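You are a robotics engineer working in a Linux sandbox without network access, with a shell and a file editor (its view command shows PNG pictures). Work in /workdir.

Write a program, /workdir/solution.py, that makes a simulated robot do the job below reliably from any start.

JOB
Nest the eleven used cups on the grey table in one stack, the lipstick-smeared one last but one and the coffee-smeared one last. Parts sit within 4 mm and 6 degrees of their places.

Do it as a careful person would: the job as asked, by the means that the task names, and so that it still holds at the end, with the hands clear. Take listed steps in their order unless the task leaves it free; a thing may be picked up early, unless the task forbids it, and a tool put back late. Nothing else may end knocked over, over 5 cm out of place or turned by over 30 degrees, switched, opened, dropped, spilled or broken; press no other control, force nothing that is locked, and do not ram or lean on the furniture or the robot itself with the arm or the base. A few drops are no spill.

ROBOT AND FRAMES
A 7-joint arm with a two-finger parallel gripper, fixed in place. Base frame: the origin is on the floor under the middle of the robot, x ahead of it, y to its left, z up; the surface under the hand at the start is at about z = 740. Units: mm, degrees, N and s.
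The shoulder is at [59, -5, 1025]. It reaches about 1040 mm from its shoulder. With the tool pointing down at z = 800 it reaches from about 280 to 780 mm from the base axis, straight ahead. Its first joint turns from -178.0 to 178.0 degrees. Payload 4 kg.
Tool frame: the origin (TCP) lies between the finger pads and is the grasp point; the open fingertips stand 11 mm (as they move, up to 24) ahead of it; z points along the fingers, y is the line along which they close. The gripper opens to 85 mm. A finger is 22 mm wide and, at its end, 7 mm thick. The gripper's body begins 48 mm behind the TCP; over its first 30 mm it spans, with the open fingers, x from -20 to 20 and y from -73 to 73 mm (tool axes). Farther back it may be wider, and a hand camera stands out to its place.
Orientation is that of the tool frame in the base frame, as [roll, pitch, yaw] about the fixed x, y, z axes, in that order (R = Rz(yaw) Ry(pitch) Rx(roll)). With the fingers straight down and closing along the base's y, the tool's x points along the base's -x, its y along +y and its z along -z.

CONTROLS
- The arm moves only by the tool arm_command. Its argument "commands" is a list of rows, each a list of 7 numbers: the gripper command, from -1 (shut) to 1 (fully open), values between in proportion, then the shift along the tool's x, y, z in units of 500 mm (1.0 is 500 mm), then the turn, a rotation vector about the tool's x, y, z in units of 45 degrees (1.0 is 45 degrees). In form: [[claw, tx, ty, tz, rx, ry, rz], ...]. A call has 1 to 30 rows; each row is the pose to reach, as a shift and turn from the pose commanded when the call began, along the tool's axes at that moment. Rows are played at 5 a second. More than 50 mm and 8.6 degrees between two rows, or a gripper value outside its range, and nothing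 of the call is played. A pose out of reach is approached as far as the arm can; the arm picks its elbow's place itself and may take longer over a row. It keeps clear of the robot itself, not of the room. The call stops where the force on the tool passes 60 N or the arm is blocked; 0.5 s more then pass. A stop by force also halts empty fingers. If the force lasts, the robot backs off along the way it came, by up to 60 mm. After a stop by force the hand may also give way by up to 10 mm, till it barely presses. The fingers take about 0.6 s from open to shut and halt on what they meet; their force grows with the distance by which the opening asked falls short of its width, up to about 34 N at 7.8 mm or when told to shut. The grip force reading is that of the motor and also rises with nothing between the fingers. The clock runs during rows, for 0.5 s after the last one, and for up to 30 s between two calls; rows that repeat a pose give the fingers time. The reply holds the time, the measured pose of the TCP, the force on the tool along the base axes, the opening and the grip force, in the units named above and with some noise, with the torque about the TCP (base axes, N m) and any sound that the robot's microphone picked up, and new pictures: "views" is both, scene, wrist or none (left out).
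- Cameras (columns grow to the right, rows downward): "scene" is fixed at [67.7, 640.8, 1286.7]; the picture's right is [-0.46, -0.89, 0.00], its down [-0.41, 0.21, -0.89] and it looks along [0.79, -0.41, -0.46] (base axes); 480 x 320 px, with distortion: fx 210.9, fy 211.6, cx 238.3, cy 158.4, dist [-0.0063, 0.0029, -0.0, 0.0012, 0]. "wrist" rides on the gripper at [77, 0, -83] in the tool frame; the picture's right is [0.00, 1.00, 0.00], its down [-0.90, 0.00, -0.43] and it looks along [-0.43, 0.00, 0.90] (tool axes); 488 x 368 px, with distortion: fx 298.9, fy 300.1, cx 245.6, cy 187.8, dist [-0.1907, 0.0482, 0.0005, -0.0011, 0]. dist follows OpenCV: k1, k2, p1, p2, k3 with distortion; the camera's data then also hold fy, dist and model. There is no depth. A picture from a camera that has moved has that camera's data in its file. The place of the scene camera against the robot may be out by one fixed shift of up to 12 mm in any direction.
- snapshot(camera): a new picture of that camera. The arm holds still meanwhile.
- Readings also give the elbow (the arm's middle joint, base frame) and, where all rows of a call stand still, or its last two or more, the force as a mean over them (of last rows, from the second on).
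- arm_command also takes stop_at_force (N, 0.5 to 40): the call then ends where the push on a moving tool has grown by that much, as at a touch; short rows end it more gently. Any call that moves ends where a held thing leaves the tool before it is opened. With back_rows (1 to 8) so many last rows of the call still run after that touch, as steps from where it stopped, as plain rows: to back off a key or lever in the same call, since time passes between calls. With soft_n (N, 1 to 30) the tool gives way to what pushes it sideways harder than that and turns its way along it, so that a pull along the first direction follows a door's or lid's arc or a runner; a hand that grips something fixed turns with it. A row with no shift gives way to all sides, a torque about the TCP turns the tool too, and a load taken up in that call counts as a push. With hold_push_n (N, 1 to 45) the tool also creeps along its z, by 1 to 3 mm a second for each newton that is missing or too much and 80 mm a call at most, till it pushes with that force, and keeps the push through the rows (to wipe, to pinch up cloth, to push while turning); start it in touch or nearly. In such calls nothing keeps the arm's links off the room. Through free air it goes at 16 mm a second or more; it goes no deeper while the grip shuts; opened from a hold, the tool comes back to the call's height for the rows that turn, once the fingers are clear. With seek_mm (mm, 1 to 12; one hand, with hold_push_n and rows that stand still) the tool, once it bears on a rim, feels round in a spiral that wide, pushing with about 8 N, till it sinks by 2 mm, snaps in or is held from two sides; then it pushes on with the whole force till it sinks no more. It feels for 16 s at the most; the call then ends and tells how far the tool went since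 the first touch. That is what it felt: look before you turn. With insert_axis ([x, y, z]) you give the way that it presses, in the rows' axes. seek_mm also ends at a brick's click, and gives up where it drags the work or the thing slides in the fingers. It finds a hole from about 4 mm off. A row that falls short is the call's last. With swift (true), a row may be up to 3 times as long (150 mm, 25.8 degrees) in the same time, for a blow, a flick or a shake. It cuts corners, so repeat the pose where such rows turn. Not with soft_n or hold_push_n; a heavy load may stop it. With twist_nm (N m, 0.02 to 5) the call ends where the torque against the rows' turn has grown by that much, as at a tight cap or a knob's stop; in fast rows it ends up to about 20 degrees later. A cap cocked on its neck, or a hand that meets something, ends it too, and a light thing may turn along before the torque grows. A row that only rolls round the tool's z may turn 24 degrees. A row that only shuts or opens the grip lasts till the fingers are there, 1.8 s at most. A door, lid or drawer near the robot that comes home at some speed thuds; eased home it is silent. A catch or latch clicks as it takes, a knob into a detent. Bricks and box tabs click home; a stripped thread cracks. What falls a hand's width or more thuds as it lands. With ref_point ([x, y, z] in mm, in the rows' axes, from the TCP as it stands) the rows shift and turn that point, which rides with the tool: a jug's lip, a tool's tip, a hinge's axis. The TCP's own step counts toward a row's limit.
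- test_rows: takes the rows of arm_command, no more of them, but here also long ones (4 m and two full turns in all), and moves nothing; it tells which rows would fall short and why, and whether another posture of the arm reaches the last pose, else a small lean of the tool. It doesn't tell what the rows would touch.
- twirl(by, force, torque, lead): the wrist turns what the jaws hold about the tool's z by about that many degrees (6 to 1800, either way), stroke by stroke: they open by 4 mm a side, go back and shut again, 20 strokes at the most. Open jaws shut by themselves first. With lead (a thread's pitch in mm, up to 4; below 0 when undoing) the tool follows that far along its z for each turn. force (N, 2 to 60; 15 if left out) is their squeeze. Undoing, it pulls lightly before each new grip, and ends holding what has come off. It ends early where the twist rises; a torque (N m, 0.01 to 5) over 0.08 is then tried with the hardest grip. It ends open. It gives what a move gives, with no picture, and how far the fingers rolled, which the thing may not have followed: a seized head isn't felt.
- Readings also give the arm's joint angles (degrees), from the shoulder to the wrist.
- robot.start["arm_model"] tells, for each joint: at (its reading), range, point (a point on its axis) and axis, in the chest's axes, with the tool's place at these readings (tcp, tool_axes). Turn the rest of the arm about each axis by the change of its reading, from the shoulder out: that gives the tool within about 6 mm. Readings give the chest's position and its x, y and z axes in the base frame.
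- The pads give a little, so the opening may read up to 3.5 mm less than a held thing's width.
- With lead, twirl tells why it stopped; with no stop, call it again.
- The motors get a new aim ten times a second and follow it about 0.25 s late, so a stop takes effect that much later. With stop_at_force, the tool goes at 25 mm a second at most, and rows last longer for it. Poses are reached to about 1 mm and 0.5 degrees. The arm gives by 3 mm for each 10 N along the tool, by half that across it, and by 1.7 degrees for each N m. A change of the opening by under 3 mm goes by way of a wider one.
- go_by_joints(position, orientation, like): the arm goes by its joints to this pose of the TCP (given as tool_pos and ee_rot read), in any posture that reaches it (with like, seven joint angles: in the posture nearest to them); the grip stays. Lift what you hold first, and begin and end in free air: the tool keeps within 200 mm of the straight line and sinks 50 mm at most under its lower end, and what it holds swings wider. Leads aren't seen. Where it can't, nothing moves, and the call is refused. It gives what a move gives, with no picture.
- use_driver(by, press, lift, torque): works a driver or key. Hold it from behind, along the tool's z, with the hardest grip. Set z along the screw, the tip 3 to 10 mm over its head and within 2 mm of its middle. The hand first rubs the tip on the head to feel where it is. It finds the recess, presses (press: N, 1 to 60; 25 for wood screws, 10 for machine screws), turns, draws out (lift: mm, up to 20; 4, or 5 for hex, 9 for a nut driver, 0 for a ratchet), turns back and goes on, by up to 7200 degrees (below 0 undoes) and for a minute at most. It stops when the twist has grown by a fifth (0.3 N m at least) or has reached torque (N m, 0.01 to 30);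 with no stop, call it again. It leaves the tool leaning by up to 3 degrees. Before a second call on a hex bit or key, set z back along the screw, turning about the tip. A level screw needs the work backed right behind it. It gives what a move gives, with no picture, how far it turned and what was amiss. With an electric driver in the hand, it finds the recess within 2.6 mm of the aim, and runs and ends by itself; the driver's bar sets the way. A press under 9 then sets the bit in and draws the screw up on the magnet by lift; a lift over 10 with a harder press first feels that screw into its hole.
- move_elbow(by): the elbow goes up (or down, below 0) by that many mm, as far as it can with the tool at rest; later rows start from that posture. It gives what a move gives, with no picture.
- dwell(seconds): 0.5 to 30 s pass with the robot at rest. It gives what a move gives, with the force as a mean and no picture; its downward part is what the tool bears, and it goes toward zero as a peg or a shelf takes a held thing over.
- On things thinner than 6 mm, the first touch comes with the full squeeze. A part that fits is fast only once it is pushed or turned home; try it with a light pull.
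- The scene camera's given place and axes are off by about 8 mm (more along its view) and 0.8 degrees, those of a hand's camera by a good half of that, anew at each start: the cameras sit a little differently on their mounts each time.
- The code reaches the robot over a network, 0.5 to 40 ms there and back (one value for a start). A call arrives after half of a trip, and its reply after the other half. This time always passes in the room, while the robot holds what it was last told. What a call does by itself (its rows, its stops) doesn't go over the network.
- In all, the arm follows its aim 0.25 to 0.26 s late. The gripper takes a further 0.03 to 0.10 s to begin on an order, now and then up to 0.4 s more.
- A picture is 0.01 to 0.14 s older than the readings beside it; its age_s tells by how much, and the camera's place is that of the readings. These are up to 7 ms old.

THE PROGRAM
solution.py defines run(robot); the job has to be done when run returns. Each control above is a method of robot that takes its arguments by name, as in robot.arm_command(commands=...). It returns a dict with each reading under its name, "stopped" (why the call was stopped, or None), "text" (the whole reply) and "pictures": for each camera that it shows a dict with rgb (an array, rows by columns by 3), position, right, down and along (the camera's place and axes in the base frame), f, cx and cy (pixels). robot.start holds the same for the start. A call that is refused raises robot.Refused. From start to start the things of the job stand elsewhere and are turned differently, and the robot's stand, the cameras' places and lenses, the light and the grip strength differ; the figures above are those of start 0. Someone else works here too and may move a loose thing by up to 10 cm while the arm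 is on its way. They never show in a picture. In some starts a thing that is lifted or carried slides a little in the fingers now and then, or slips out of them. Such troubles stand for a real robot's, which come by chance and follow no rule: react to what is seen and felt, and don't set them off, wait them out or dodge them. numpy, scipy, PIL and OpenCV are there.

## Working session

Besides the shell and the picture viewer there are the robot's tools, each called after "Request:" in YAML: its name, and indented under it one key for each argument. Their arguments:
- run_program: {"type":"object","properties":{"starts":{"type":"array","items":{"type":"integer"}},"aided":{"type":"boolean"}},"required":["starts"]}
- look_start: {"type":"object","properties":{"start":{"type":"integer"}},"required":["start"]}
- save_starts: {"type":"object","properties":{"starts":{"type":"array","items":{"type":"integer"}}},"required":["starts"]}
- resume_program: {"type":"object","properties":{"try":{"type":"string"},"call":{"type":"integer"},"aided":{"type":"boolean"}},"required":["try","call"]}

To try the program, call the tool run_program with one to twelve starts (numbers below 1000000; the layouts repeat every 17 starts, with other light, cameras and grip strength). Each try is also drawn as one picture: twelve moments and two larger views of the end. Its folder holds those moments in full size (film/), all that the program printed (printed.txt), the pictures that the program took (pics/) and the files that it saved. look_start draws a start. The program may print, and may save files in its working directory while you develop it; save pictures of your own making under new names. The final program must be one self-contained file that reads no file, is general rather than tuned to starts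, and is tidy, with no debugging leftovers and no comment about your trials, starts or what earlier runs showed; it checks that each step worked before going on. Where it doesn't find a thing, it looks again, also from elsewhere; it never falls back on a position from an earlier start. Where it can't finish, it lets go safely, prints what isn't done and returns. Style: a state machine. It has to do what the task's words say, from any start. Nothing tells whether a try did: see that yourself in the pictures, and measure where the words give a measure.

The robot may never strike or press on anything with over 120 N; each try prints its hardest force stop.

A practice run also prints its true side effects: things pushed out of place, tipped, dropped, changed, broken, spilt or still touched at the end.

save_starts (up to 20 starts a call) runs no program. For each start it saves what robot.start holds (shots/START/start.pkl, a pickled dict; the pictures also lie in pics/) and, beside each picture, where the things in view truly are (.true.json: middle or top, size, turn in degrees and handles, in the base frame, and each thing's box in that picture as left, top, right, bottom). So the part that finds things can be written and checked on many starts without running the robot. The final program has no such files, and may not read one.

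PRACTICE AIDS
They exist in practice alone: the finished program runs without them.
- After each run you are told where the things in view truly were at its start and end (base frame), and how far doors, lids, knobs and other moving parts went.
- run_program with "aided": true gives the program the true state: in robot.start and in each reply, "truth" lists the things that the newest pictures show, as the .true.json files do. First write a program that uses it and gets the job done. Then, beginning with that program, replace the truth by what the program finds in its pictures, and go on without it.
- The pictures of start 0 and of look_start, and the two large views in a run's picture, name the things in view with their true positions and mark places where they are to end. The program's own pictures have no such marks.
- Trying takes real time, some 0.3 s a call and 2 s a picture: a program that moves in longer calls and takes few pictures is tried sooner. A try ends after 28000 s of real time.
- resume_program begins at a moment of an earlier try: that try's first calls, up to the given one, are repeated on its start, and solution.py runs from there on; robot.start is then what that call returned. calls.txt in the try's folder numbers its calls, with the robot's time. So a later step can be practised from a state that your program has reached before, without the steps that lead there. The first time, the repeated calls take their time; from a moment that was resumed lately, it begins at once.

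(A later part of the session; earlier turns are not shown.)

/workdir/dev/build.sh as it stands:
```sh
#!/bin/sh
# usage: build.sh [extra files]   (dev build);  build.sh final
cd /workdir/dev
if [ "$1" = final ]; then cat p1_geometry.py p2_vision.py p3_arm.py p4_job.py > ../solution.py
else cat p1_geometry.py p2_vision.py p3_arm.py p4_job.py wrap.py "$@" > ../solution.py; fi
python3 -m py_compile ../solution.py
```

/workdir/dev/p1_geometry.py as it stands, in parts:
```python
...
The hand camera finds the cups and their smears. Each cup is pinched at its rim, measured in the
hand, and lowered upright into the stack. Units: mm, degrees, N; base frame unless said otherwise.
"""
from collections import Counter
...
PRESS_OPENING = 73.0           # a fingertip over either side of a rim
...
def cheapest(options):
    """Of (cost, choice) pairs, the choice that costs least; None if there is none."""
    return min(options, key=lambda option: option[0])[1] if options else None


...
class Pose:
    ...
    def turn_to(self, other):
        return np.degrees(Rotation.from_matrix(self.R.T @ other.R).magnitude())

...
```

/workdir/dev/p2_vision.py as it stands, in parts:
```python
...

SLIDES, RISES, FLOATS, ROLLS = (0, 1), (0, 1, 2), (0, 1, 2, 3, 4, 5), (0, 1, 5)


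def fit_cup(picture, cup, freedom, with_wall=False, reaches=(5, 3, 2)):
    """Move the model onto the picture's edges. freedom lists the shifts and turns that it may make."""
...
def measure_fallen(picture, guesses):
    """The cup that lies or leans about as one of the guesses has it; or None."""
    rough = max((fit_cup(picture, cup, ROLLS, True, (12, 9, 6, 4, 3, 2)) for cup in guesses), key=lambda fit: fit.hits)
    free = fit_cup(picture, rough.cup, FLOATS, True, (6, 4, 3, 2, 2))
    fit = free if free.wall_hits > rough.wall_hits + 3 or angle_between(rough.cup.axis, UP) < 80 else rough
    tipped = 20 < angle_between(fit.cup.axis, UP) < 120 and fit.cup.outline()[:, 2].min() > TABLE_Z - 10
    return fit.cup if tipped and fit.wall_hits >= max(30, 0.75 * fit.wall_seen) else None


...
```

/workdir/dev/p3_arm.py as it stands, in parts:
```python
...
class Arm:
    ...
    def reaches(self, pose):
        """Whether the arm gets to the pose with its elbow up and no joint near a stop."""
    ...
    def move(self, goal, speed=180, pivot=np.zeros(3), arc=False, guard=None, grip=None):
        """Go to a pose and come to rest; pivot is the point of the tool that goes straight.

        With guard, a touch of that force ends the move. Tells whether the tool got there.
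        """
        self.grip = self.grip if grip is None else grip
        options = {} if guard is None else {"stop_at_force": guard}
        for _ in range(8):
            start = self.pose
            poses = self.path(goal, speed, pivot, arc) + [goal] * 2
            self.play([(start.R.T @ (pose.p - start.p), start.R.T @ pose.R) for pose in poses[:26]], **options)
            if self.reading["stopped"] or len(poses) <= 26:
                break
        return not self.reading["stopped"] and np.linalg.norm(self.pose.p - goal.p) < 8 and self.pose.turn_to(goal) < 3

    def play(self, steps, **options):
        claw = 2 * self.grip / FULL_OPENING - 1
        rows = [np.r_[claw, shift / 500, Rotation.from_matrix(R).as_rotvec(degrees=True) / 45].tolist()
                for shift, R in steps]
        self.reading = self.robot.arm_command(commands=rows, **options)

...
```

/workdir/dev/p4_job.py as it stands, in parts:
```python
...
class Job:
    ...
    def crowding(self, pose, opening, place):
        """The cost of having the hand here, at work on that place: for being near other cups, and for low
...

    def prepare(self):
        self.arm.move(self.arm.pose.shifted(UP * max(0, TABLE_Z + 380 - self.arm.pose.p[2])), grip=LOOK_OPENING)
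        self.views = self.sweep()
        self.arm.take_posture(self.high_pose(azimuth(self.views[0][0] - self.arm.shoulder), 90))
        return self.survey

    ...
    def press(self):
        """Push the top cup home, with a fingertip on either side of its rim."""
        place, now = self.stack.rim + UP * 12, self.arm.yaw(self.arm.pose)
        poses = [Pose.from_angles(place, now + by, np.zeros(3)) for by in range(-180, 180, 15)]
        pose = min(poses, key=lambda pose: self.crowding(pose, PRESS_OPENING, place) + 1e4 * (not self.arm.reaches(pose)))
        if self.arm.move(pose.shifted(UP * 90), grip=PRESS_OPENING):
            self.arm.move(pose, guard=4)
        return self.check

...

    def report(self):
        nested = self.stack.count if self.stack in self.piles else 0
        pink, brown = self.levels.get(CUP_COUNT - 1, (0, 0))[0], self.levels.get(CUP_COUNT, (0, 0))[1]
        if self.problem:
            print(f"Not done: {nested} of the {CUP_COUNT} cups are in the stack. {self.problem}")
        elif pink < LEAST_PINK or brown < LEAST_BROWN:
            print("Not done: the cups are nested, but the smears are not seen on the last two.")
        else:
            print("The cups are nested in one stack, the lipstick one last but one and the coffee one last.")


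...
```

```bash
cd /workdir/dev && python3 - <<'E'
def sub(f,pairs):
    s=open(f).read()
    for a,b in pairs:
        assert a in s,(f,a)
        s=s.replace(a,b)
    open(f,'w').write(s)
sub('p2_vision.py',[('trial','guess'),
('''    rough = max((fit_cup(picture, cup, ROLLS, True, (12, 9, 6, 4, 3, 2)) for cup in guesses), key=lambda fit: fit.hits)
''','''    fits = [fit_cup(picture, cup, ROLLS, True, (12, 9, 6, 4, 3, 2)) for cup in guesses]
    rough = max(fits, key=lambda fit: fit.hits)
'''),
('''SLIDES, RISES, FLOATS, ROLLS = (0, 1), (0, 1, 2), (0, 1, 2, 3, 4, 5), (0, 1, 5)
''','''# The ways in which a fitted cup may move: 0 to 2 are shifts along x, y and z, 3 to 5 turns about them.
SLIDES, RISES, FLOATS, ROLLS = (0, 1), (0, 1, 2), (0, 1, 2, 3, 4, 5), (0, 1, 5)
''')])
sub('p3_arm.py',[('''        return not self.reading["stopped"] and np.linalg.norm(self.pose.p - goal.p) < 8 and self.pose.turn_to(goal) < 3
''','''        there = np.linalg.norm(self.pose.p - goal.p) < 8 and self.pose.turn_to(goal) < 3
        return there and not self.reading["stopped"]
'''),
('''    def play(self, steps, **options):
''','''    def play(self, steps, **options):
        """Send rows, each given as a shift and a rotation in the tool's axes."""
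''')])
sub('p4_job.py',[('''        pose = min(poses, key=lambda pose: self.crowding(pose, PRESS_OPENING, place) + 1e4 * (not self.arm.reaches(pose)))
''','''        pose = cheapest([(self.crowding(pose, PRESS_OPENING, place) + 1e4 * (not self.arm.reaches(pose)), pose)
                         for pose in poses])
'''),
('''    def prepare(self):
''','''    def prepare(self):
        """Raise the hand and turn it to where the cups seem to be."""
'''),
('''    def report(self):
''','''    def report(self):
        """Say whether the job is done, and what is left if it is not."""
''')])
sub('p1_geometry.py',[('''hand, and lowered upright into the stack. Units: mm, degrees, N; base frame unless said otherwise.
''','''hand, and lowered upright into the stack. The states of the job (see Job) are:

    prepare > survey > inspect > choose
    for each cup:      choose > approach > pinch > lift > carry > aim > insert > check
    a cup is missing:  search > inspect > choose
    a cup has fallen:  reach_for_fallen > take_fallen > lift > put_down > search
    other troubles:    find_stack, press, unsure
    at the end:        withdraw > report

Units: mm, degrees, N; base frame unless said otherwise.
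''')])
E
./build.sh final && awk 'length>118{print FNR": "length}' ../solution.py; head -20 ../solution.py; tail -5 ../solution.py; cp ../solution.py final_v1.py
```

```text
"""Nest eleven paper cups in one stack, the lipstick one last but one and the coffee one last.

The hand camera finds the cups and their smears. Each cup is pinched at its rim, measured in the
hand, and lowered upright into the stack. The states of the job (see Job) are:

    prepare > survey > inspect > choose
    for each cup:      choose > approach > pinch > lift > carry > aim > insert > check
    a cup is missing:  search > inspect > choose
    a cup has fallen:  reach_for_fallen > take_fallen > lift > put_down > search
    other troubles:    find_stack, press, unsure
    at the end:        withdraw > report

Units: mm, degrees, N; base frame unless said otherwise.
"""
from collections import Counter
from dataclasses import dataclass
from itertools import pairwise, product

import cv2
import numpy as np
            print("The cups are nested in one stack, the lipstick one last but one and the coffee one last.")


def run(robot):
    Job(robot).run()
```

Request:
run_program:
  starts: [1003,1004,1005,1006,1007,1008,1009,1010,1011]

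```text
start 1003: the program ran to its end; ended at 355 s after 203 calls; force stops 0; side effects: none; picture: runs/018_start1003/film.png
truly, at the start (base frame, mm): white-banded paper cup middle [432.0, 286.0, 794.0], turned 51.0 degrees; white-banded paper cup middle [395.0, 175.0, 794.0], turned -136.0 degrees; white-banded paper cup middle [758.0, -79.0, 794.0], turned 96.0 degrees; white-banded paper cup middle [513.0, 110.0, 794.0], turned 180.0 degrees; white-banded paper cup middle [476.0, 436.0, 794.0], turned -139.0 degrees; white-banded paper cup middle [604.0, 19.0, 794.0], turned -87.0 degrees; white-banded paper cup middle [714.0, 54.0, 794.0], turned -41.0 degrees; white-banded paper cup middle [362.0, 385.0, 794.0], turned 36.0 degrees; white-banded paper cup middle [598.0, 541.0, 794.0], turned 148.0 degrees; lipstick-smeared banded cup middle [626.0, 135.0, 794.0], turned -15.0 degrees; coffee-smeared banded cup middle [537.0, 223.0, 794.0], turned -15.0 degrees; square post middle [718.0, 180.0, 815.0], turned 135.0 degrees; menu sign middle [653.0, 245.0, 776.0], turned 135.0 degrees; square post middle [757.0, 141.0, 815.0], turned 135.0 degrees; parts holder middle [693.0, 205.0, 752.0], turned 135.0 degrees; red dripper lid middle [581.0, 355.0, 757.0], turned 135.0 degrees
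truly, at the end (base frame, mm): white-banded paper cup middle [432.0, 287.0, 794.0], turned 51.0 degrees; white-banded paper cup middle [431.0, 287.0, 801.0], turned -129.0 degrees; white-banded paper cup middle [431.0, 287.0, 851.0], turned 95.0 degrees; white-banded paper cup middle [431.0, 287.0, 822.0], turned -151.0 degrees; white-banded paper cup middle [431.0, 287.0, 815.0], turned -142.0 degrees; white-banded paper cup middle [431.0, 287.0, 836.0], turned -83.0 degrees; white-banded paper cup middle [431.0, 287.0, 844.0], turned -40.0 degrees; white-banded paper cup middle [431.0, 286.0, 808.0], turned -7.0 degrees; white-banded paper cup middle [431.0, 287.0, 829.0], turned 149.0 degrees; lipstick-smeared banded cup middle [431.0, 286.0, 858.0], turned -10.0 degrees; coffee-smeared banded cup middle [431.0, 286.0, 865.0], turned -15.0 degrees
The cups are nested in one stack, the lipstick one last but one and the coffee one last.

start 1004: the program ran to its end; ended at 397 s after 226 calls; force stops 0; side effects: none; picture: runs/018_start1004/film.png
truly, at the start (base frame, mm): white-banded paper cup middle [97.0, 438.0, 794.0], turned 90.0 degrees; white-banded paper cup middle [160.0, 341.0, 794.0], turned 135.0 degrees; white-banded paper cup middle [576.0, 328.0, 794.0], turned -170.0 degrees; white-banded paper cup middle [285.0, 341.0, 794.0], turned -135.0 degrees; white-banded paper cup middle [16.0, 545.0, 794.0], turned 167.0 degrees; white-banded paper cup middle [410.0, 341.0, 794.0], turned -45.0 degrees; white-banded paper cup middle [472.0, 438.0, 794.0], turned 0.0 degrees; white-banded paper cup middle [35.0, 341.0, 794.0], turned 45.0 degrees; white-banded paper cup middle [39.0, 676.0, 794.0], turned 88.0 degrees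; lipstick-smeared banded cup middle [347.0, 438.0, 794.0], turned 30.0 degrees; coffee-smeared banded cup middle [222.0, 438.0, 794.0], turned 30.0 degrees; red dripper lid middle [160.0, 562.0, 757.0], turned -180.0 degrees; teal dripper lid middle [160.0, 676.0, 757.0], turned -180.0 degrees; menu sign middle [288.0, 535.0, 776.0], turned -180.0 degrees
truly, at the end (base frame, mm): white-banded paper cup middle [98.0, 438.0, 794.0], turned 90.0 degrees; white-banded paper cup middle [98.0, 438.0, 808.0], turned 147.0 degrees; white-banded paper cup middle [98.0, 438.0, 851.0], turned -168.0 degrees; white-banded paper cup middle [98.0, 437.0, 822.0], turned -123.0 degrees; white-banded paper cup middle [98.0, 438.0, 815.0], turned -138.0 degrees; white-banded paper cup middle [98.0, 438.0, 836.0], turned -35.0 degrees; white-banded paper cup middle [98.0, 438.0, 844.0], turned -7.0 degrees; white-banded paper cup middle [98.0, 438.0, 801.0], turned 45.0 degrees; white-banded paper cup middle [98.0, 438.0, 829.0], turned 87.0 degrees; lipstick-smeared banded cup middle [98.0, 438.0, 858.0], turned 37.0 degrees; coffee-smeared banded cup middle [98.0, 438.0, 865.0], turned 30.0 degrees; square post middle [435.0, 535.0, 815.0], turned -180.0 degrees; square post middle [380.0, 535.0, 815.0], turned -180.0 degrees
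The cup slipped out of the fingers.
The cups are nested in one stack, the lipstick one last but one and the coffee one last.

start 1005: the program ran to its end; ended at 360 s after 204 calls; force stops 0; side effects: none; picture: runs/018_start1005/film.png
truly, at the start (base frame, mm): white-banded paper cup middle [446.0, 258.0, 794.0], turned 40.0 degrees; white-banded paper cup middle [425.0, 128.0, 794.0], turned 90.0 degrees; white-banded paper cup middle [792.0, -120.0, 794.0], turned 119.0 degrees; white-banded paper cup middle [513.0, 40.0, 794.0], turned -180.0 degrees; white-banded paper cup middle [493.0, 363.0, 794.0], turned -128.0 degrees; white-banded paper cup middle [602.0, -49.0, 794.0], turned -90.0 degrees; white-banded paper cup middle [716.0, -12.0, 794.0], turned -44.0 degrees; white-banded paper cup middle [337.0, 216.0, 794.0], turned 0.0 degrees; white-banded paper cup middle [577.0, 482.0, 794.0], turned 47.0 degrees; lipstick-smeared banded cup middle [626.0, 64.0, 794.0], turned -15.0 degrees; coffee-smeared banded cup middle [530.0, 160.0, 794.0], turned -20.0 degrees; menu sign middle [653.0, 175.0, 776.0], turned 135.0 degrees; square post middle [718.0, 110.0, 815.0], turned 135.0 degrees; square post middle [757.0, 71.0, 815.0], turned 135.0 degrees; parts holder middle [693.0, 134.0, 752.0], turned 135.0 degrees; red dripper lid middle [581.0, 284.0, 757.0], turned 135.0 degrees
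truly, at the end (base frame, mm): white-banded paper cup middle [446.0, 258.0, 794.0], turned 39.0 degrees; white-banded paper cup middle [446.0, 258.0, 815.0], turned 92.0 degrees; white-banded paper cup middle [447.0, 258.0, 851.0], turned 121.0 degrees; white-banded paper cup middle [446.0, 258.0, 822.0], turned -178.0 degrees; white-banded paper cup middle [446.0, 258.0, 801.0], turned -126.0 degrees; white-banded paper cup middle [446.0, 258.0, 836.0], turned -88.0 degrees; white-banded paper cup middle [447.0, 257.0, 844.0], turned -43.0 degrees; white-banded paper cup middle [446.0, 258.0, 808.0], turned 2.0 degrees; white-banded paper cup middle [446.0, 258.0, 829.0], turned 48.0 degrees; lipstick-smeared banded cup middle [447.0, 258.0, 858.0], turned -11.0 degrees; coffee-smeared banded cup middle [447.0, 258.0, 865.0], turned -19.0 degrees; square post middle [718.0, 110.0, 815.0], turned 135.0 degrees; square post middle [757.0, 71.0, 815.0], turned 135.0 degrees
The cups are nested in one stack, the lipstick one last but one and the coffee one last.

start 1006: the program ran to its end; ended at 370 s after 205 calls; force stops 0; side effects: none; picture: runs/018_start1006/film.png
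truly, at the start (base frame, mm): white-banded paper cup middle [414.0, 276.0, 794.0], turned 45.0 degrees; white-banded paper cup middle [390.0, 163.0, 794.0], turned 90.0 degrees; white-banded paper cup middle [704.0, -127.0, 794.0], turned -109.0 degrees; white-banded paper cup middle [478.0, 75.0, 794.0], turned 180.0 degrees; white-banded paper cup middle [445.0, 422.0, 794.0], turned -138.0 degrees; white-banded paper cup middle [566.0, -14.0, 794.0], turned -90.0 degrees; white-banded paper cup middle [679.0, 11.0, 794.0], turned -45.0 degrees; white-banded paper cup middle [301.0, 252.0, 794.0], turned 0.0 degrees; white-banded paper cup middle [568.0, 504.0, 794.0], turned 28.0 degrees; lipstick-smeared banded cup middle [590.0, 100.0, 794.0], turned -15.0 degrees; coffee-smeared banded cup middle [502.0, 188.0, 794.0], turned -15.0 degrees; square post middle [682.0, 145.0, 815.0], turned 135.0 degrees
truly, at the end (base frame, mm): white-banded paper cup middle [414.0, 277.0, 794.0], turned 44.0 degrees; white-banded paper cup middle [414.0, 277.0, 808.0], turned 97.0 degrees; white-banded paper cup middle [413.0, 276.0, 851.0], turned -107.0 degrees; white-banded paper cup middle [414.0, 277.0, 822.0], turned -180.0 degrees; white-banded paper cup middle [414.0, 277.0, 815.0], turned -172.0 degrees; white-banded paper cup middle [413.0, 277.0, 836.0], turned -89.0 degrees; white-banded paper cup middle [413.0, 277.0, 844.0], turned -44.0 degrees; white-banded paper cup middle [414.0, 277.0, 801.0], turned -31.0 degrees; white-banded paper cup middle [413.0, 277.0, 829.0], turned 31.0 degrees; lipstick-smeared banded cup middle [413.0, 276.0, 858.0], turned -15.0 degrees; coffee-smeared banded cup middle [413.0, 277.0, 865.0], turned -15.0 degrees; square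 post middle [721.0, 106.0, 815.0], turned 135.0 degrees; square post middle [682.0, 145.0, 815.0], turned 135.0 degrees
The cups are nested in one stack, the lipstick one last but one and the coffee one last.

start 1007: the program ran to its end; ended at 392 s after 224 calls; force stops 0; side effects: none; picture: runs/018_start1007/film.png
truly, at the start (base frame, mm): white-banded paper cup middle [443.0, 186.0, 794.0], turned 55.0 degrees; white-banded paper cup middle [425.0, 57.0, 794.0], turned 90.0 degrees; white-banded paper cup middle [708.0, -239.0, 794.0], turned 134.0 degrees; white-banded paper cup middle [513.0, -31.0, 794.0], turned 180.0 degrees; white-banded paper cup middle [486.0, 312.0, 794.0], turned -133.0 degrees; white-banded paper cup middle [602.0, -120.0, 794.0], turned -90.0 degrees; white-banded paper cup middle [714.0, -95.0, 794.0], turned -45.0 degrees; white-banded paper cup middle [337.0, 146.0, 794.0], turned 0.0 degrees; white-banded paper cup middle [603.0, 408.0, 794.0], turned 24.0 degrees; lipstick-smeared banded cup middle [626.0, -6.0, 794.0], turned -15.0 degrees; coffee-smeared banded cup middle [531.0, 92.0, 794.0], turned -30.0 degrees; menu sign middle [653.0, 104.0, 776.0], turned 135.0 degrees; red dripper lid middle [581.0, 213.0, 757.0], turned 135.0 degrees; square post middle [718.0, 39.0, 815.0], turned 135.0 degrees; parts holder middle [693.0, 63.0, 752.0], turned 135.0 degrees; coffee glass middle [704.0, 180.0, 781.0], turned 135.0 degrees
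truly, at the end (base frame, mm): white-banded paper cup middle [443.0, 186.0, 794.0], turned 55.0 degrees; white-banded paper cup middle [443.0, 186.0, 808.0], turned 91.0 degrees; white-banded paper cup middle [443.0, 186.0, 851.0], turned 125.0 degrees; white-banded paper cup middle [443.0, 186.0, 822.0], turned -176.0 degrees; white-banded paper cup middle [443.0, 186.0, 815.0], turned -131.0 degrees; white-banded paper cup middle [443.0, 186.0, 836.0], turned -89.0 degrees; white-banded paper cup middle [443.0, 186.0, 844.0], turned -42.0 degrees; white-banded paper cup middle [443.0, 186.0, 801.0], turned -3.0 degrees; white-banded paper cup middle [443.0, 186.0, 829.0], turned 25.0 degrees; lipstick-smeared banded cup middle [443.0, 186.0, 858.0], turned -8.0 degrees; coffee-smeared banded cup middle [443.0, 186.0, 865.0], turned -36.0 degrees
The cup slipped out of the fingers.
The cups are nested in one stack, the lipstick one last but one and the coffee one last.

start 1008: the program ran to its end; ended at 390 s after 218 calls; force stops 0; side effects: none; picture: runs/018_start1008/film.png
truly, at the start (base frame, mm): white-banded paper cup middle [448.0, 16.0, 794.0], turned -5.0 degrees; white-banded paper cup middle [341.0, -60.0, 794.0], turned 45.0 degrees; white-banded paper cup middle [332.0, -452.0, 794.0], turned 79.0 degrees; white-banded paper cup middle [341.0, -185.0, 794.0], turned 135.0 degrees; white-banded paper cup middle [550.0, 65.0, 794.0], turned -180.0 degrees; white-banded paper cup middle [318.0, -305.0, 794.0], turned -92.0 degrees; white-banded paper cup middle [438.0, -372.0, 794.0], turned -90.0 degrees; white-banded paper cup middle [341.0, 65.0, 794.0], turned -45.0 degrees; white-banded paper cup middle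 [680.0, 55.0, 794.0], turned -168.0 degrees; lipstick-smeared banded cup middle [433.0, -246.0, 794.0], turned -73.0 degrees; coffee-smeared banded cup middle [444.0, -101.0, 794.0], turned -81.0 degrees; square post middle [535.0, -280.0, 815.0], turned 90.0 degrees; square post middle [535.0, -335.0, 815.0], turned 90.0 degrees; menu sign middle [535.0, -188.0, 776.0], turned 90.0 degrees; parts holder middle [535.0, -245.0, 752.0], turned 90.0 degrees; coffee glass middle [625.0, -170.0, 781.0], turned 90.0 degrees
truly, at the end (base frame, mm): white-banded paper cup middle [449.0, 16.0, 794.0], turned -5.0 degrees; white-banded paper cup middle [450.0, 15.0, 815.0], turned 43.0 degrees; white-banded paper cup middle [450.0, 15.0, 851.0], turned 82.0 degrees; white-banded paper cup middle [450.0, 15.0, 822.0], turned 135.0 degrees; white-banded paper cup middle [449.0, 16.0, 801.0], turned 178.0 degrees; white-banded paper cup middle [450.0, 15.0, 836.0], turned -91.0 degrees; white-banded paper cup middle [450.0, 15.0, 844.0], turned -78.0 degrees; white-banded paper cup middle [450.0, 15.0, 808.0], turned -62.0 degrees; white-banded paper cup middle [450.0, 15.0, 829.0], turned -174.0 degrees; lipstick-smeared banded cup middle [450.0, 15.0, 858.0], turned -65.0 degrees; coffee-smeared banded cup middle [450.0, 15.0, 865.0], turned -73.0 degrees; square post middle [535.0, -335.0, 815.0], turned 90.0 degrees; square post middle [535.0, -280.0, 815.0], turned 90.0 degrees
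The cup is not where it was.
The cups are nested in one stack, the lipstick one last but one and the coffee one last.

start 1009: the program ran to its end; ended at 418 s after 230 calls; force stops 0; side effects: none; picture: runs/018_start1009/film.png
truly, at the start (base frame, mm): white-banded paper cup middle [450.0, -39.0, 794.0], turned 2.0 degrees; white-banded paper cup middle [341.0, -110.0, 794.0], turned 45.0 degrees; white-banded paper cup middle [334.0, -501.0, 794.0], turned 95.0 degrees; white-banded paper cup middle [341.0, -235.0, 794.0], turned 135.0 degrees; white-banded paper cup middle [558.0, 29.0, 794.0], turned 178.0 degrees; white-banded paper cup middle [339.0, -369.0, 794.0], turned -135.0 degrees; white-banded paper cup middle [438.0, -422.0, 794.0], turned -90.0 degrees; white-banded paper cup middle [341.0, 15.0, 794.0], turned -45.0 degrees; white-banded paper cup middle [694.0, 22.0, 794.0], turned 14.0 degrees; lipstick-smeared banded cup middle [438.0, -297.0, 794.0], turned -60.0 degrees; coffee-smeared banded cup middle [440.0, -167.0, 794.0], turned -67.0 degrees; square post middle [535.0, -330.0, 815.0], turned 90.0 degrees; menu sign middle [535.0, -238.0, 776.0], turned 90.0 degrees; square post middle [535.0, -385.0, 815.0], turned 90.0 degrees; parts holder middle [535.0, -295.0, 752.0], turned 90.0 degrees; coffee glass middle [625.0, -220.0, 781.0], turned 90.0 degrees
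truly, at the end (base frame, mm): white-banded paper cup middle [450.0, -39.0, 794.0], turned 1.0 degrees; white-banded paper cup middle [450.0, -38.0, 815.0], turned 46.0 degrees; white-banded paper cup middle [451.0, -39.0, 851.0], turned 96.0 degrees; white-banded paper cup middle [450.0, -38.0, 822.0], turned 132.0 degrees; white-banded paper cup middle [450.0, -38.0, 808.0], turned -178.0 degrees; white-banded paper cup middle [450.0, -39.0, 836.0], turned -131.0 degrees; white-banded paper cup middle [450.0, -38.0, 844.0], turned -87.0 degrees; white-banded paper cup middle [450.0, -39.0, 801.0], turned -13.0 degrees; white-banded paper cup middle [450.0, -39.0, 829.0], turned 12.0 degrees; lipstick-smeared banded cup middle [451.0, -39.0, 858.0], turned -63.0 degrees; coffee-smeared banded cup middle [451.0, -38.0, 865.0], turned -63.0 degrees; square post middle [535.0, -385.0, 815.0], turned 90.0 degrees; square post middle [535.0, -330.0, 815.0], turned 90.0 degrees
The cup slipped out of the fingers.
The cup is not where it was.
The cups are nested in one stack, the lipstick one last but one and the coffee one last.

start 1010: the program ran to its end; ended at 367 s after 208 calls; force stops 0; side effects: none; picture: runs/018_start1010/film.png
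truly, at the start (base frame, mm): white-banded paper cup middle [378.0, 312.0, 794.0], turned 45.0 degrees; white-banded paper cup middle [354.0, 199.0, 794.0], turned 90.0 degrees; white-banded paper cup middle [667.0, -80.0, 794.0], turned 140.0 degrees; white-banded paper cup middle [443.0, 110.0, 794.0], turned 180.0 degrees; white-banded paper cup middle [392.0, 446.0, 794.0], turned -54.0 degrees; white-banded paper cup middle [531.0, 22.0, 794.0], turned -90.0 degrees; white-banded paper cup middle [643.0, 47.0, 794.0], turned -45.0 degrees; white-banded paper cup middle [266.0, 287.0, 794.0], turned 0.0 degrees; white-banded paper cup middle [484.0, 510.0, 794.0], turned 40.0 degrees; lipstick-smeared banded cup middle [555.0, 135.0, 794.0], turned -15.0 degrees; coffee-smeared banded cup middle [467.0, 223.0, 794.0], turned -15.0 degrees; menu sign middle [582.0, 245.0, 776.0], turned 135.0 degrees; square post middle [647.0, 180.0, 815.0], turned 135.0 degrees; red dripper lid middle [511.0, 355.0, 757.0], turned 135.0 degrees; coffee glass middle [633.0, 322.0, 781.0], turned 135.0 degrees; parts holder middle [622.0, 205.0, 752.0], turned 135.0 degrees
truly, at the end (base frame, mm): white-banded paper cup middle [379.0, 312.0, 794.0], turned 45.0 degrees; white-banded paper cup middle [379.0, 312.0, 808.0], turned 96.0 degrees; white-banded paper cup middle [379.0, 312.0, 851.0], turned 140.0 degrees; white-banded paper cup middle [379.0, 312.0, 822.0], turned -179.0 degrees; white-banded paper cup middle [379.0, 312.0, 815.0], turned -75.0 degrees; white-banded paper cup middle [379.0, 312.0, 836.0], turned -86.0 degrees; white-banded paper cup middle [379.0, 312.0, 844.0], turned -43.0 degrees; white-banded paper cup middle [379.0, 312.0, 801.0], turned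 -29.0 degrees; white-banded paper cup middle [379.0, 312.0, 829.0], turned 38.0 degrees; lipstick-smeared banded cup middle [379.0, 312.0, 858.0], turned -16.0 degrees; coffee-smeared banded cup middle [379.0, 312.0, 865.0], turned -8.0 degrees; square post middle [686.0, 141.0, 815.0], turned 135.0 degrees; square post middle [647.0, 180.0, 815.0], turned 135.0 degrees
The cups are nested in one stack, the lipstick one last but one and the coffee one last.

start 1011: the program ran to its end; ended at 361 s after 209 calls; force stops 0; side effects: none; picture: runs/018_start1011/film.png
truly, at the start (base frame, mm): white-banded paper cup middle [488.0, 353.0, 794.0], turned 41.0 degrees; white-banded paper cup middle [460.0, 234.0, 794.0], turned 90.0 degrees; white-banded paper cup middle [734.0, -66.0, 794.0], turned 147.0 degrees; white-banded paper cup middle [549.0, 146.0, 794.0], turned 180.0 degrees; white-banded paper cup middle [505.0, 483.0, 794.0], turned -132.0 degrees; white-banded paper cup middle [637.0, 57.0, 794.0], turned -90.0 degrees; white-banded paper cup middle [750.0, 82.0, 794.0], turned -45.0 degrees; white-banded paper cup middle [372.0, 322.0, 794.0], turned 0.0 degrees; white-banded paper cup middle [645.0, 580.0, 794.0], turned -112.0 degrees; lipstick-smeared banded cup middle [661.0, 170.0, 794.0], turned -15.0 degrees; coffee-smeared banded cup middle [573.0, 259.0, 794.0], turned -15.0 degrees; menu sign middle [688.0, 281.0, 776.0], turned 135.0 degrees; square post middle [753.0, 216.0, 815.0], turned 135.0 degrees; red dripper lid middle [617.0, 390.0, 757.0], turned 135.0 degrees; parts holder middle [728.0, 240.0, 752.0], turned 135.0 degrees; square post middle [792.0, 177.0, 815.0], turned 135.0 degrees
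truly, at the end (base frame, mm): white-banded paper cup middle [488.0, 353.0, 794.0], turned 40.0 degrees; white-banded paper cup middle [488.0, 353.0, 808.0], turned 108.0 degrees; white-banded paper cup middle [489.0, 352.0, 851.0], turned 148.0 degrees; white-banded paper cup middle [489.0, 353.0, 822.0], turned -167.0 degrees; white-banded paper cup middle [489.0, 353.0, 815.0], turned -133.0 degrees; white-banded paper cup middle [489.0, 353.0, 836.0], turned -80.0 degrees; white-banded paper cup middle [489.0, 353.0, 844.0], turned -50.0 degrees; white-banded paper cup middle [488.0, 353.0, 801.0], turned -9.0 degrees; white-banded paper cup middle [489.0, 353.0, 829.0], turned -115.0 degrees; lipstick-smeared banded cup middle [489.0, 352.0, 858.0], turned -8.0 degrees; coffee-smeared banded cup middle [489.0, 353.0, 865.0], turned -11.0 degrees
The cups are nested in one stack, the lipstick one last but one and the coffee one last.
```

Request:
run_program:
  starts: [1012,1013,1014,1015,1016,1017,1018,1019]

```text
start 1012: the program ran to its end; ended at 363 s after 204 calls; force stops 0; side effects: none; picture: runs/019_start1012/film.png
truly, at the start (base frame, mm): white-banded paper cup middle [436.0, 259.0, 794.0], turned 44.0 degrees; white-banded paper cup middle [425.0, 128.0, 794.0], turned 90.0 degrees; white-banded paper cup middle [702.0, -174.0, 794.0], turned -19.0 degrees; white-banded paper cup middle [513.0, 39.0, 794.0], turned 180.0 degrees; white-banded paper cup middle [477.0, 389.0, 794.0], turned -140.0 degrees; white-banded paper cup middle [602.0, -49.0, 794.0], turned -90.0 degrees; white-banded paper cup middle [728.0, -30.0, 794.0], turned -42.0 degrees; white-banded paper cup middle [332.0, 217.0, 794.0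], turned -2.0 degrees; white-banded paper cup middle [607.0, 465.0, 794.0], turned 47.0 degrees; lipstick-smeared banded cup middle [626.0, 64.0, 794.0], turned -15.0 degrees; coffee-smeared banded cup middle [537.0, 153.0, 794.0], turned -15.0 degrees; square post middle [757.0, 71.0, 815.0], turned 135.0 degrees; square post middle [718.0, 109.0, 815.0], turned 135.0 degrees; menu sign middle [653.0, 175.0, 776.0], turned 135.0 degrees; parts holder middle [693.0, 134.0, 752.0], turned 135.0 degrees
truly, at the end (base frame, mm): white-banded paper cup middle [436.0, 260.0, 794.0], turned 44.0 degrees; white-banded paper cup middle [436.0, 260.0, 808.0], turned 91.0 degrees; white-banded paper cup middle [437.0, 260.0, 851.0], turned -29.0 degrees; white-banded paper cup middle [437.0, 260.0, 822.0], turned -177.0 degrees; white-banded paper cup middle [437.0, 260.0, 815.0], turned -75.0 degrees; white-banded paper cup middle [437.0, 260.0, 836.0], turned -87.0 degrees; white-banded paper cup middle [437.0, 260.0, 844.0], turned -44.0 degrees; white-banded paper cup middle [436.0, 260.0, 801.0], turned -31.0 degrees; white-banded paper cup middle [437.0, 260.0, 829.0], turned 49.0 degrees; lipstick-smeared banded cup middle [437.0, 260.0, 858.0], turned -12.0 degrees; coffee-smeared banded cup middle [438.0, 260.0, 865.0], turned -13.0 degrees
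The cups are nested in one stack, the lipstick one last but one and the coffee one last.

start 1013: the program ran to its end; ended at 389 s after 219 calls; force stops 0; side effects: none; picture: runs/019_start1013/film.png
truly, at the start (base frame, mm): white-banded paper cup middle [453.0, 381.0, 794.0], turned 46.0 degrees; white-banded paper cup middle [460.0, 234.0, 794.0], turned 90.0 degrees; white-banded paper cup middle [739.0, -63.0, 794.0], turned 139.0 degrees; white-banded paper cup middle [549.0, 146.0, 794.0], turned 180.0 degrees; white-banded paper cup middle [525.0, 472.0, 794.0], turned -139.0 degrees; white-banded paper cup middle [637.0, 57.0, 794.0], turned -90.0 degrees; white-banded paper cup middle [769.0, 63.0, 794.0], turned -45.0 degrees; white-banded paper cup middle [372.0, 322.0, 794.0], turned 0.0 degrees; white-banded paper cup middle [618.0, 559.0, 794.0], turned 16.0 degrees; lipstick-smeared banded cup middle [661.0, 170.0, 794.0], turned -15.0 degrees; coffee-smeared banded cup middle [541.0, 281.0, 794.0], turned -39.0 degrees
truly, at the end (base frame, mm): white-banded paper cup middle [453.0, 382.0, 794.0], turned 45.0 degrees; white-banded paper cup middle [453.0, 382.0, 815.0], turned 50.0 degrees; white-banded paper cup middle [453.0, 382.0, 851.0], turned 140.0 degrees; white-banded paper cup middle [453.0, 382.0, 829.0], turned -169.0 degrees; white-banded paper cup middle [453.0, 382.0, 808.0], turned -142.0 degrees; white-banded paper cup middle [453.0, 382.0, 836.0], turned -91.0 degrees; white-banded paper cup middle [453.0, 382.0, 844.0], turned -46.0 degrees; white-banded paper cup middle [453.0, 382.0, 801.0], turned -16.0 degrees; white-banded paper cup middle [453.0, 382.0, 822.0], turned 20.0 degrees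; lipstick-smeared banded cup middle [453.0, 382.0, 858.0], turned -9.0 degrees; coffee-smeared banded cup middle [454.0, 382.0, 865.0], turned -39.0 degrees
The cup is not where it was.
The cup does not hang true over the stack.
The cup does not hang true over the stack.
The cups are nested in one stack, the lipstick one last but one and the coffee one last.

start 1014: the program ran to its end; ended at 376 s after 211 calls; force stops 0; side effects: none; picture: runs/019_start1014/film.png
truly, at the start (base frame, mm): white-banded paper cup middle [415.0, 208.0, 794.0], turned 42.0 degrees; white-banded paper cup middle [390.0, 93.0, 794.0], turned 90.0 degrees; white-banded paper cup middle [759.0, -154.0, 794.0], turned 110.0 degrees; white-banded paper cup middle [478.0, 4.0, 794.0], turned 180.0 degrees; white-banded paper cup middle [457.0, 325.0, 794.0], turned -130.0 degrees; white-banded paper cup middle [549.0, -106.0, 794.0], turned -31.0 degrees; white-banded paper cup middle [678.0, -58.0, 794.0], turned -43.0 degrees; white-banded paper cup middle [301.0, 181.0, 794.0], turned 0.0 degrees; white-banded paper cup middle [525.0, 417.0, 794.0], turned 28.0 degrees; lipstick-smeared banded cup middle [590.0, 29.0, 794.0], turned -15.0 degrees; coffee-smeared banded cup middle [502.0, 117.0, 794.0], turned -15.0 degrees; square post middle [682.0, 74.0, 815.0], turned 135.0 degrees; square post middle [721.0, 35.0, 815.0], turned 135.0 degrees; menu sign middle [617.0, 139.0, 776.0], turned 135.0 degrees; parts holder middle [658.0, 99.0, 752.0], turned 135.0 degrees
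truly, at the end (base frame, mm): white-banded paper cup middle [415.0, 208.0, 794.0], turned 42.0 degrees; white-banded paper cup middle [416.0, 208.0, 808.0], turned 99.0 degrees; white-banded paper cup middle [416.0, 208.0, 851.0], turned 110.0 degrees; white-banded paper cup middle [416.0, 209.0, 829.0], turned -177.0 degrees; white-banded paper cup middle [416.0, 208.0, 815.0], turned -129.0 degrees; white-banded paper cup middle [415.0, 208.0, 836.0], turned -27.0 degrees; white-banded paper cup middle [416.0, 208.0, 844.0], turned -42.0 degrees; white-banded paper cup middle [416.0, 208.0, 801.0], turned -3.0 degrees; white-banded paper cup middle [416.0, 209.0, 822.0], turned 36.0 degrees; lipstick-smeared banded cup middle [416.0, 208.0, 858.0], turned -12.0 degrees; coffee-smeared banded cup middle [416.0, 208.0, 865.0], turned -12.0 degrees; square post middle [682.0, 74.0, 815.0], turned 135.0 degrees; square post middle [721.0, 35.0, 815.0], turned 135.0 degrees; menu sign middle [617.0, 139.0, 776.0], turned 135.0 degrees
The cup is not where it was.
The cups are nested in one stack, the lipstick one last but one and the coffee one last.

start 1015: the program ran to its end; ended at 388 s after 213 calls; force stops 0; side effects: none; picture: runs/019_start1015/film.png
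truly, at the start (base frame, mm): white-banded paper cup middle [415.0, 143.0, 794.0], turned 45.0 degrees; white-banded paper cup middle [390.0, 22.0, 794.0], turned 90.0 degrees; white-banded paper cup middle [705.0, -253.0, 794.0], turned 141.0 degrees; white-banded paper cup middle [478.0, -67.0, 794.0], turned 180.0 degrees; white-banded paper cup middle [440.0, 274.0, 794.0], turned -144.0 degrees; white-banded paper cup middle [566.0, -155.0, 794.0], turned -90.0 degrees; white-banded paper cup middle [679.0, -130.0, 794.0], turned -45.0 degrees; white-banded paper cup middle [301.0, 110.0, 794.0], turned 0.0 degrees; white-banded paper cup middle [569.0, 344.0, 794.0], turned 47.0 degrees; lipstick-smeared banded cup middle [590.0, -42.0, 794.0], turned -15.0 degrees; coffee-smeared banded cup middle [502.0, 47.0, 794.0], turned -15.0 degrees; square post middle [682.0, 3.0, 815.0], turned 135.0 degrees; menu sign middle [617.0, 68.0, 776.0], turned 135.0 degrees; square post middle [721.0, -36.0, 815.0], turned 135.0 degrees; parts holder middle [658.0, 28.0, 752.0], turned 135.0 degrees; coffee glass middle [668.0, 145.0, 781.0], turned 135.0 degrees
truly, at the end (base frame, mm): white-banded paper cup middle [416.0, 144.0, 794.0], turned 45.0 degrees; white-banded paper cup middle [416.0, 144.0, 808.0], turned 95.0 degrees; white-banded paper cup middle [417.0, 144.0, 851.0], turned 141.0 degrees; white-banded paper cup middle [417.0, 144.0, 822.0], turned -176.0 degrees; white-banded paper cup middle [417.0, 144.0, 815.0], turned -145.0 degrees; white-banded paper cup middle [417.0, 144.0, 829.0], turned -87.0 degrees; white-banded paper cup middle [417.0, 144.0, 844.0], turned -46.0 degrees; white-banded paper cup middle [416.0, 144.0, 801.0], turned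 42.0 degrees; white-banded paper cup middle [417.0, 144.0, 836.0], turned 46.0 degrees; lipstick-smeared banded cup middle [417.0, 144.0, 858.0], turned -14.0 degrees; coffee-smeared banded cup middle [417.0, 144.0, 865.0], turned -14.0 degrees; square post middle [682.0, 3.0, 815.0], turned 135.0 degrees; square post middle [721.0, -36.0, 815.0], turned 135.0 degrees
The cup is not where it was.
The cups are nested in one stack, the lipstick one last but one and the coffee one last.

start 1016: the program ran to its end; ended at 356 s after 205 calls; force stops 0; side effects: none; picture: runs/019_start1016/film.png
truly, at the start (base frame, mm): white-banded paper cup middle [433.0, 198.0, 794.0], turned 37.0 degrees; white-banded paper cup middle [425.0, 57.0, 794.0], turned 90.0 degrees; white-banded paper cup middle [690.0, -208.0, 794.0], turned 135.0 degrees; white-banded paper cup middle [513.0, -31.0, 794.0], turned 180.0 degrees; white-banded paper cup middle [478.0, 320.0, 794.0], turned -131.0 degrees; white-banded paper cup middle [602.0, -120.0, 794.0], turned -90.0 degrees; white-banded paper cup middle [709.0, -86.0, 794.0], turned -47.0 degrees; white-banded paper cup middle [337.0, 146.0, 794.0], turned 0.0 degrees; white-banded paper cup middle [573.0, 401.0, 794.0], turned 36.0 degrees; lipstick-smeared banded cup middle [626.0, -6.0, 794.0], turned -15.0 degrees; coffee-smeared banded cup middle [510.0, 113.0, 794.0], turned -32.0 degrees; menu sign middle [653.0, 104.0, 776.0], turned 135.0 degrees; square post middle [718.0, 39.0, 815.0], turned 135.0 degrees; red dripper lid middle [581.0, 213.0, 757.0], turned 135.0 degrees; parts holder middle [693.0, 63.0, 752.0], turned 135.0 degrees; coffee glass middle [704.0, 180.0, 781.0],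 turned 135.0 degrees
truly, at the end (base frame, mm): white-banded paper cup middle [432.0, 198.0, 794.0], turned 37.0 degrees; white-banded paper cup middle [432.0, 198.0, 815.0], turned 93.0 degrees; white-banded paper cup middle [432.0, 198.0, 851.0], turned 137.0 degrees; white-banded paper cup middle [432.0, 198.0, 822.0], turned -177.0 degrees; white-banded paper cup middle [432.0, 198.0, 808.0], turned -128.0 degrees; white-banded paper cup middle [432.0, 198.0, 836.0], turned -87.0 degrees; white-banded paper cup middle [432.0, 198.0, 844.0], turned -47.0 degrees; white-banded paper cup middle [432.0, 198.0, 801.0], turned -9.0 degrees; white-banded paper cup middle [432.0, 198.0, 829.0], turned 36.0 degrees; lipstick-smeared banded cup middle [432.0, 199.0, 858.0], turned -13.0 degrees; coffee-smeared banded cup middle [432.0, 199.0, 865.0], turned -37.0 degrees; square post middle [718.0, 39.0, 815.0], turned 135.0 degrees
The cups are nested in one stack, the lipstick one last but one and the coffee one last.

start 1017: the program ran to its end; ended at 407 s after 217 calls; force stops 0; side effects: none; picture: runs/019_start1017/film.png
truly, at the start (base frame, mm): white-banded paper cup middle [438.0, -47.0, 794.0], turned 0.0 degrees; white-banded paper cup middle [341.0, -110.0, 794.0], turned 45.0 degrees; white-banded paper cup middle [338.0, -468.0, 794.0], turned -2.0 degrees; white-banded paper cup middle [341.0, -235.0, 794.0], turned 135.0 degrees; white-banded paper cup middle [541.0, 3.0, 794.0], turned 177.0 degrees; white-banded paper cup middle [314.0, -363.0, 794.0], turned 89.0 degrees; white-banded paper cup middle [441.0, -440.0, 794.0], turned -96.0 degrees; white-banded paper cup middle [341.0, 15.0, 794.0], turned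 -45.0 degrees; white-banded paper cup middle [680.0, 26.0, 794.0], turned -15.0 degrees; lipstick-smeared banded cup middle [438.0, -297.0, 794.0], turned -60.0 degrees; coffee-smeared banded cup middle [438.0, -172.0, 794.0], turned -60.0 degrees; square post middle [535.0, -330.0, 815.0], turned 90.0 degrees; menu sign middle [535.0, -238.0, 776.0], turned 90.0 degrees; square post middle [535.0, -385.0, 815.0], turned 90.0 degrees; parts holder middle [535.0, -295.0, 752.0], turned 90.0 degrees; coffee glass middle [625.0, -220.0, 781.0], turned 90.0 degrees
truly, at the end (base frame, mm): white-banded paper cup middle [438.0, -47.0, 794.0], turned 0.0 degrees; white-banded paper cup middle [438.0, -48.0, 815.0], turned 48.0 degrees; white-banded paper cup middle [438.0, -48.0, 851.0], turned 0.0 degrees; white-banded paper cup middle [438.0, -48.0, 822.0], turned 139.0 degrees; white-banded paper cup middle [438.0, -47.0, 801.0], turned -122.0 degrees; white-banded paper cup middle [438.0, -48.0, 836.0], turned 90.0 degrees; white-banded paper cup middle [438.0, -48.0, 844.0], turned -90.0 degrees; white-banded paper cup middle [438.0, -47.0, 808.0], turned -43.0 degrees; white-banded paper cup middle [438.0, -48.0, 829.0], turned -14.0 degrees; lipstick-smeared banded cup middle [438.0, -48.0, 858.0], turned -57.0 degrees; coffee-smeared banded cup middle [438.0, -48.0, 865.0], turned -59.0 degrees; square post middle [535.0, -385.0, 815.0], turned 90.0 degrees; square post middle [535.0, -330.0, 815.0], turned 90.0 degrees
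The cup is not where it was.
The cups are nested in one stack, the lipstick one last but one and the coffee one last.

start 1018: the program ran to its end; ended at 393 s after 230 calls; force stops 0; side effects: none; picture: runs/019_start1018/film.png
truly, at the start (base frame, mm): white-banded paper cup middle [335.0, 365.0, 794.0], turned 48.0 degrees; white-banded paper cup middle [319.0, 234.0, 794.0], turned 90.0 degrees; white-banded paper cup middle [664.0, -14.0, 794.0], turned 147.0 degrees; white-banded paper cup middle [407.0, 146.0, 794.0], turned 180.0 degrees; white-banded paper cup middle [396.0, 459.0, 794.0], turned -140.0 degrees; white-banded paper cup middle [496.0, 57.0, 794.0], turned -90.0 degrees; white-banded paper cup middle [606.0, 93.0, 794.0], turned -43.0 degrees; white-banded paper cup middle [231.0, 322.0, 794.0], turned 0.0 degrees; white-banded paper cup middle [513.0, 572.0, 794.0], turned 44.0 degrees; lipstick-smeared banded cup middle [520.0, 170.0, 794.0], turned -15.0 degrees; coffee-smeared banded cup middle [431.0, 259.0, 794.0], turned -15.0 degrees; red dripper lid middle [475.0, 390.0, 757.0], turned 135.0 degrees; menu sign middle [547.0, 281.0, 776.0], turned 135.0 degrees; coffee glass middle [598.0, 357.0, 781.0], turned 135.0 degrees; teal dripper lid middle [556.0, 471.0, 757.0], turned 135.0 degrees; square post middle [612.0, 216.0, 815.0], turned 135.0 degrees
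truly, at the end (base frame, mm): white-banded paper cup middle [335.0, 365.0, 794.0], turned 48.0 degrees; white-banded paper cup middle [334.0, 365.0, 815.0], turned 110.0 degrees; white-banded paper cup middle [335.0, 365.0, 851.0], turned 143.0 degrees; white-banded paper cup middle [334.0, 365.0, 822.0], turned 150.0 degrees; white-banded paper cup middle [335.0, 365.0, 808.0], turned -113.0 degrees; white-banded paper cup middle [334.0, 365.0, 836.0], turned -98.0 degrees; white-banded paper cup middle [334.0, 365.0, 844.0], turned -22.0 degrees; white-banded paper cup middle [335.0, 365.0, 801.0], turned -31.0 degrees; white-banded paper cup middle [334.0, 365.0, 829.0], turned 46.0 degrees; lipstick-smeared banded cup middle [335.0, 365.0, 858.0], turned 8.0 degrees; coffee-smeared banded cup middle [335.0, 365.0, 865.0], turned -13.0 degrees; square post middle [651.0, 177.0, 815.0], turned 135.0 degrees; square post middle [612.0, 216.0, 815.0], turned 135.0 degrees
The cup is not where it was.
The cup slipped out of the fingers.
The cups are nested in one stack, the lipstick one last but one and the coffee one last.

start 1019: the program ran to its end; ended at 389 s after 218 calls; force stops 0; side effects: none; picture: runs/019_start1019/film.png
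truly, at the start (base frame, mm): white-banded paper cup middle [432.0, 331.0, 794.0], turned 46.0 degrees; white-banded paper cup middle [425.0, 199.0, 794.0], turned 90.0 degrees; white-banded paper cup middle [771.0, -50.0, 794.0], turned 136.0 degrees; white-banded paper cup middle [513.0, 110.0, 794.0], turned 180.0 degrees; white-banded paper cup middle [487.0, 425.0, 794.0], turned -140.0 degrees; white-banded paper cup middle [602.0, 22.0, 794.0], turned -90.0 degrees; white-banded paper cup middle [714.0, 47.0, 794.0], turned -45.0 degrees; white-banded paper cup middle [333.0, 290.0, 794.0], turned 4.0 degrees; white-banded paper cup middle [568.0, 508.0, 794.0], turned 27.0 degrees; lipstick-smeared banded cup middle [626.0, 135.0, 794.0], turned -15.0 degrees; coffee-smeared banded cup middle [537.0, 223.0, 794.0], turned -15.0 degrees; menu sign middle [653.0, 245.0, 776.0], turned 135.0 degrees; square post middle [718.0, 180.0, 815.0], turned 135.0 degrees; parts holder middle [693.0, 205.0, 752.0], turned 135.0 degrees; red dripper lid middle [581.0, 355.0, 757.0], turned 135.0 degrees; square post middle [757.0, 141.0, 815.0], turned 135.0 degrees
truly, at the end (base frame, mm): white-banded paper cup middle [432.0, 331.0, 794.0], turned 47.0 degrees; white-banded paper cup middle [432.0, 330.0, 815.0], turned 81.0 degrees; white-banded paper cup middle [432.0, 330.0, 851.0], turned 138.0 degrees; white-banded paper cup middle [432.0, 331.0, 829.0], turned 175.0 degrees; white-banded paper cup middle [432.0, 330.0, 808.0], turned -142.0 degrees; white-banded paper cup middle [432.0, 330.0, 836.0], turned -97.0 degrees; white-banded paper cup middle [432.0, 330.0, 844.0], turned -48.0 degrees; white-banded paper cup middle [432.0, 330.0, 801.0], turned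 -28.0 degrees; white-banded paper cup middle [432.0, 330.0, 822.0], turned 25.0 degrees; lipstick-smeared banded cup middle [432.0, 331.0, 858.0], turned -12.0 degrees; coffee-smeared banded cup middle [432.0, 330.0, 865.0], turned -12.0 degrees; square post middle [718.0, 180.0, 815.0], turned 135.0 degrees
The cup slipped out of the fingers.
The cups are nested in one stack, the lipstick one last but one and the coffee one last.
```

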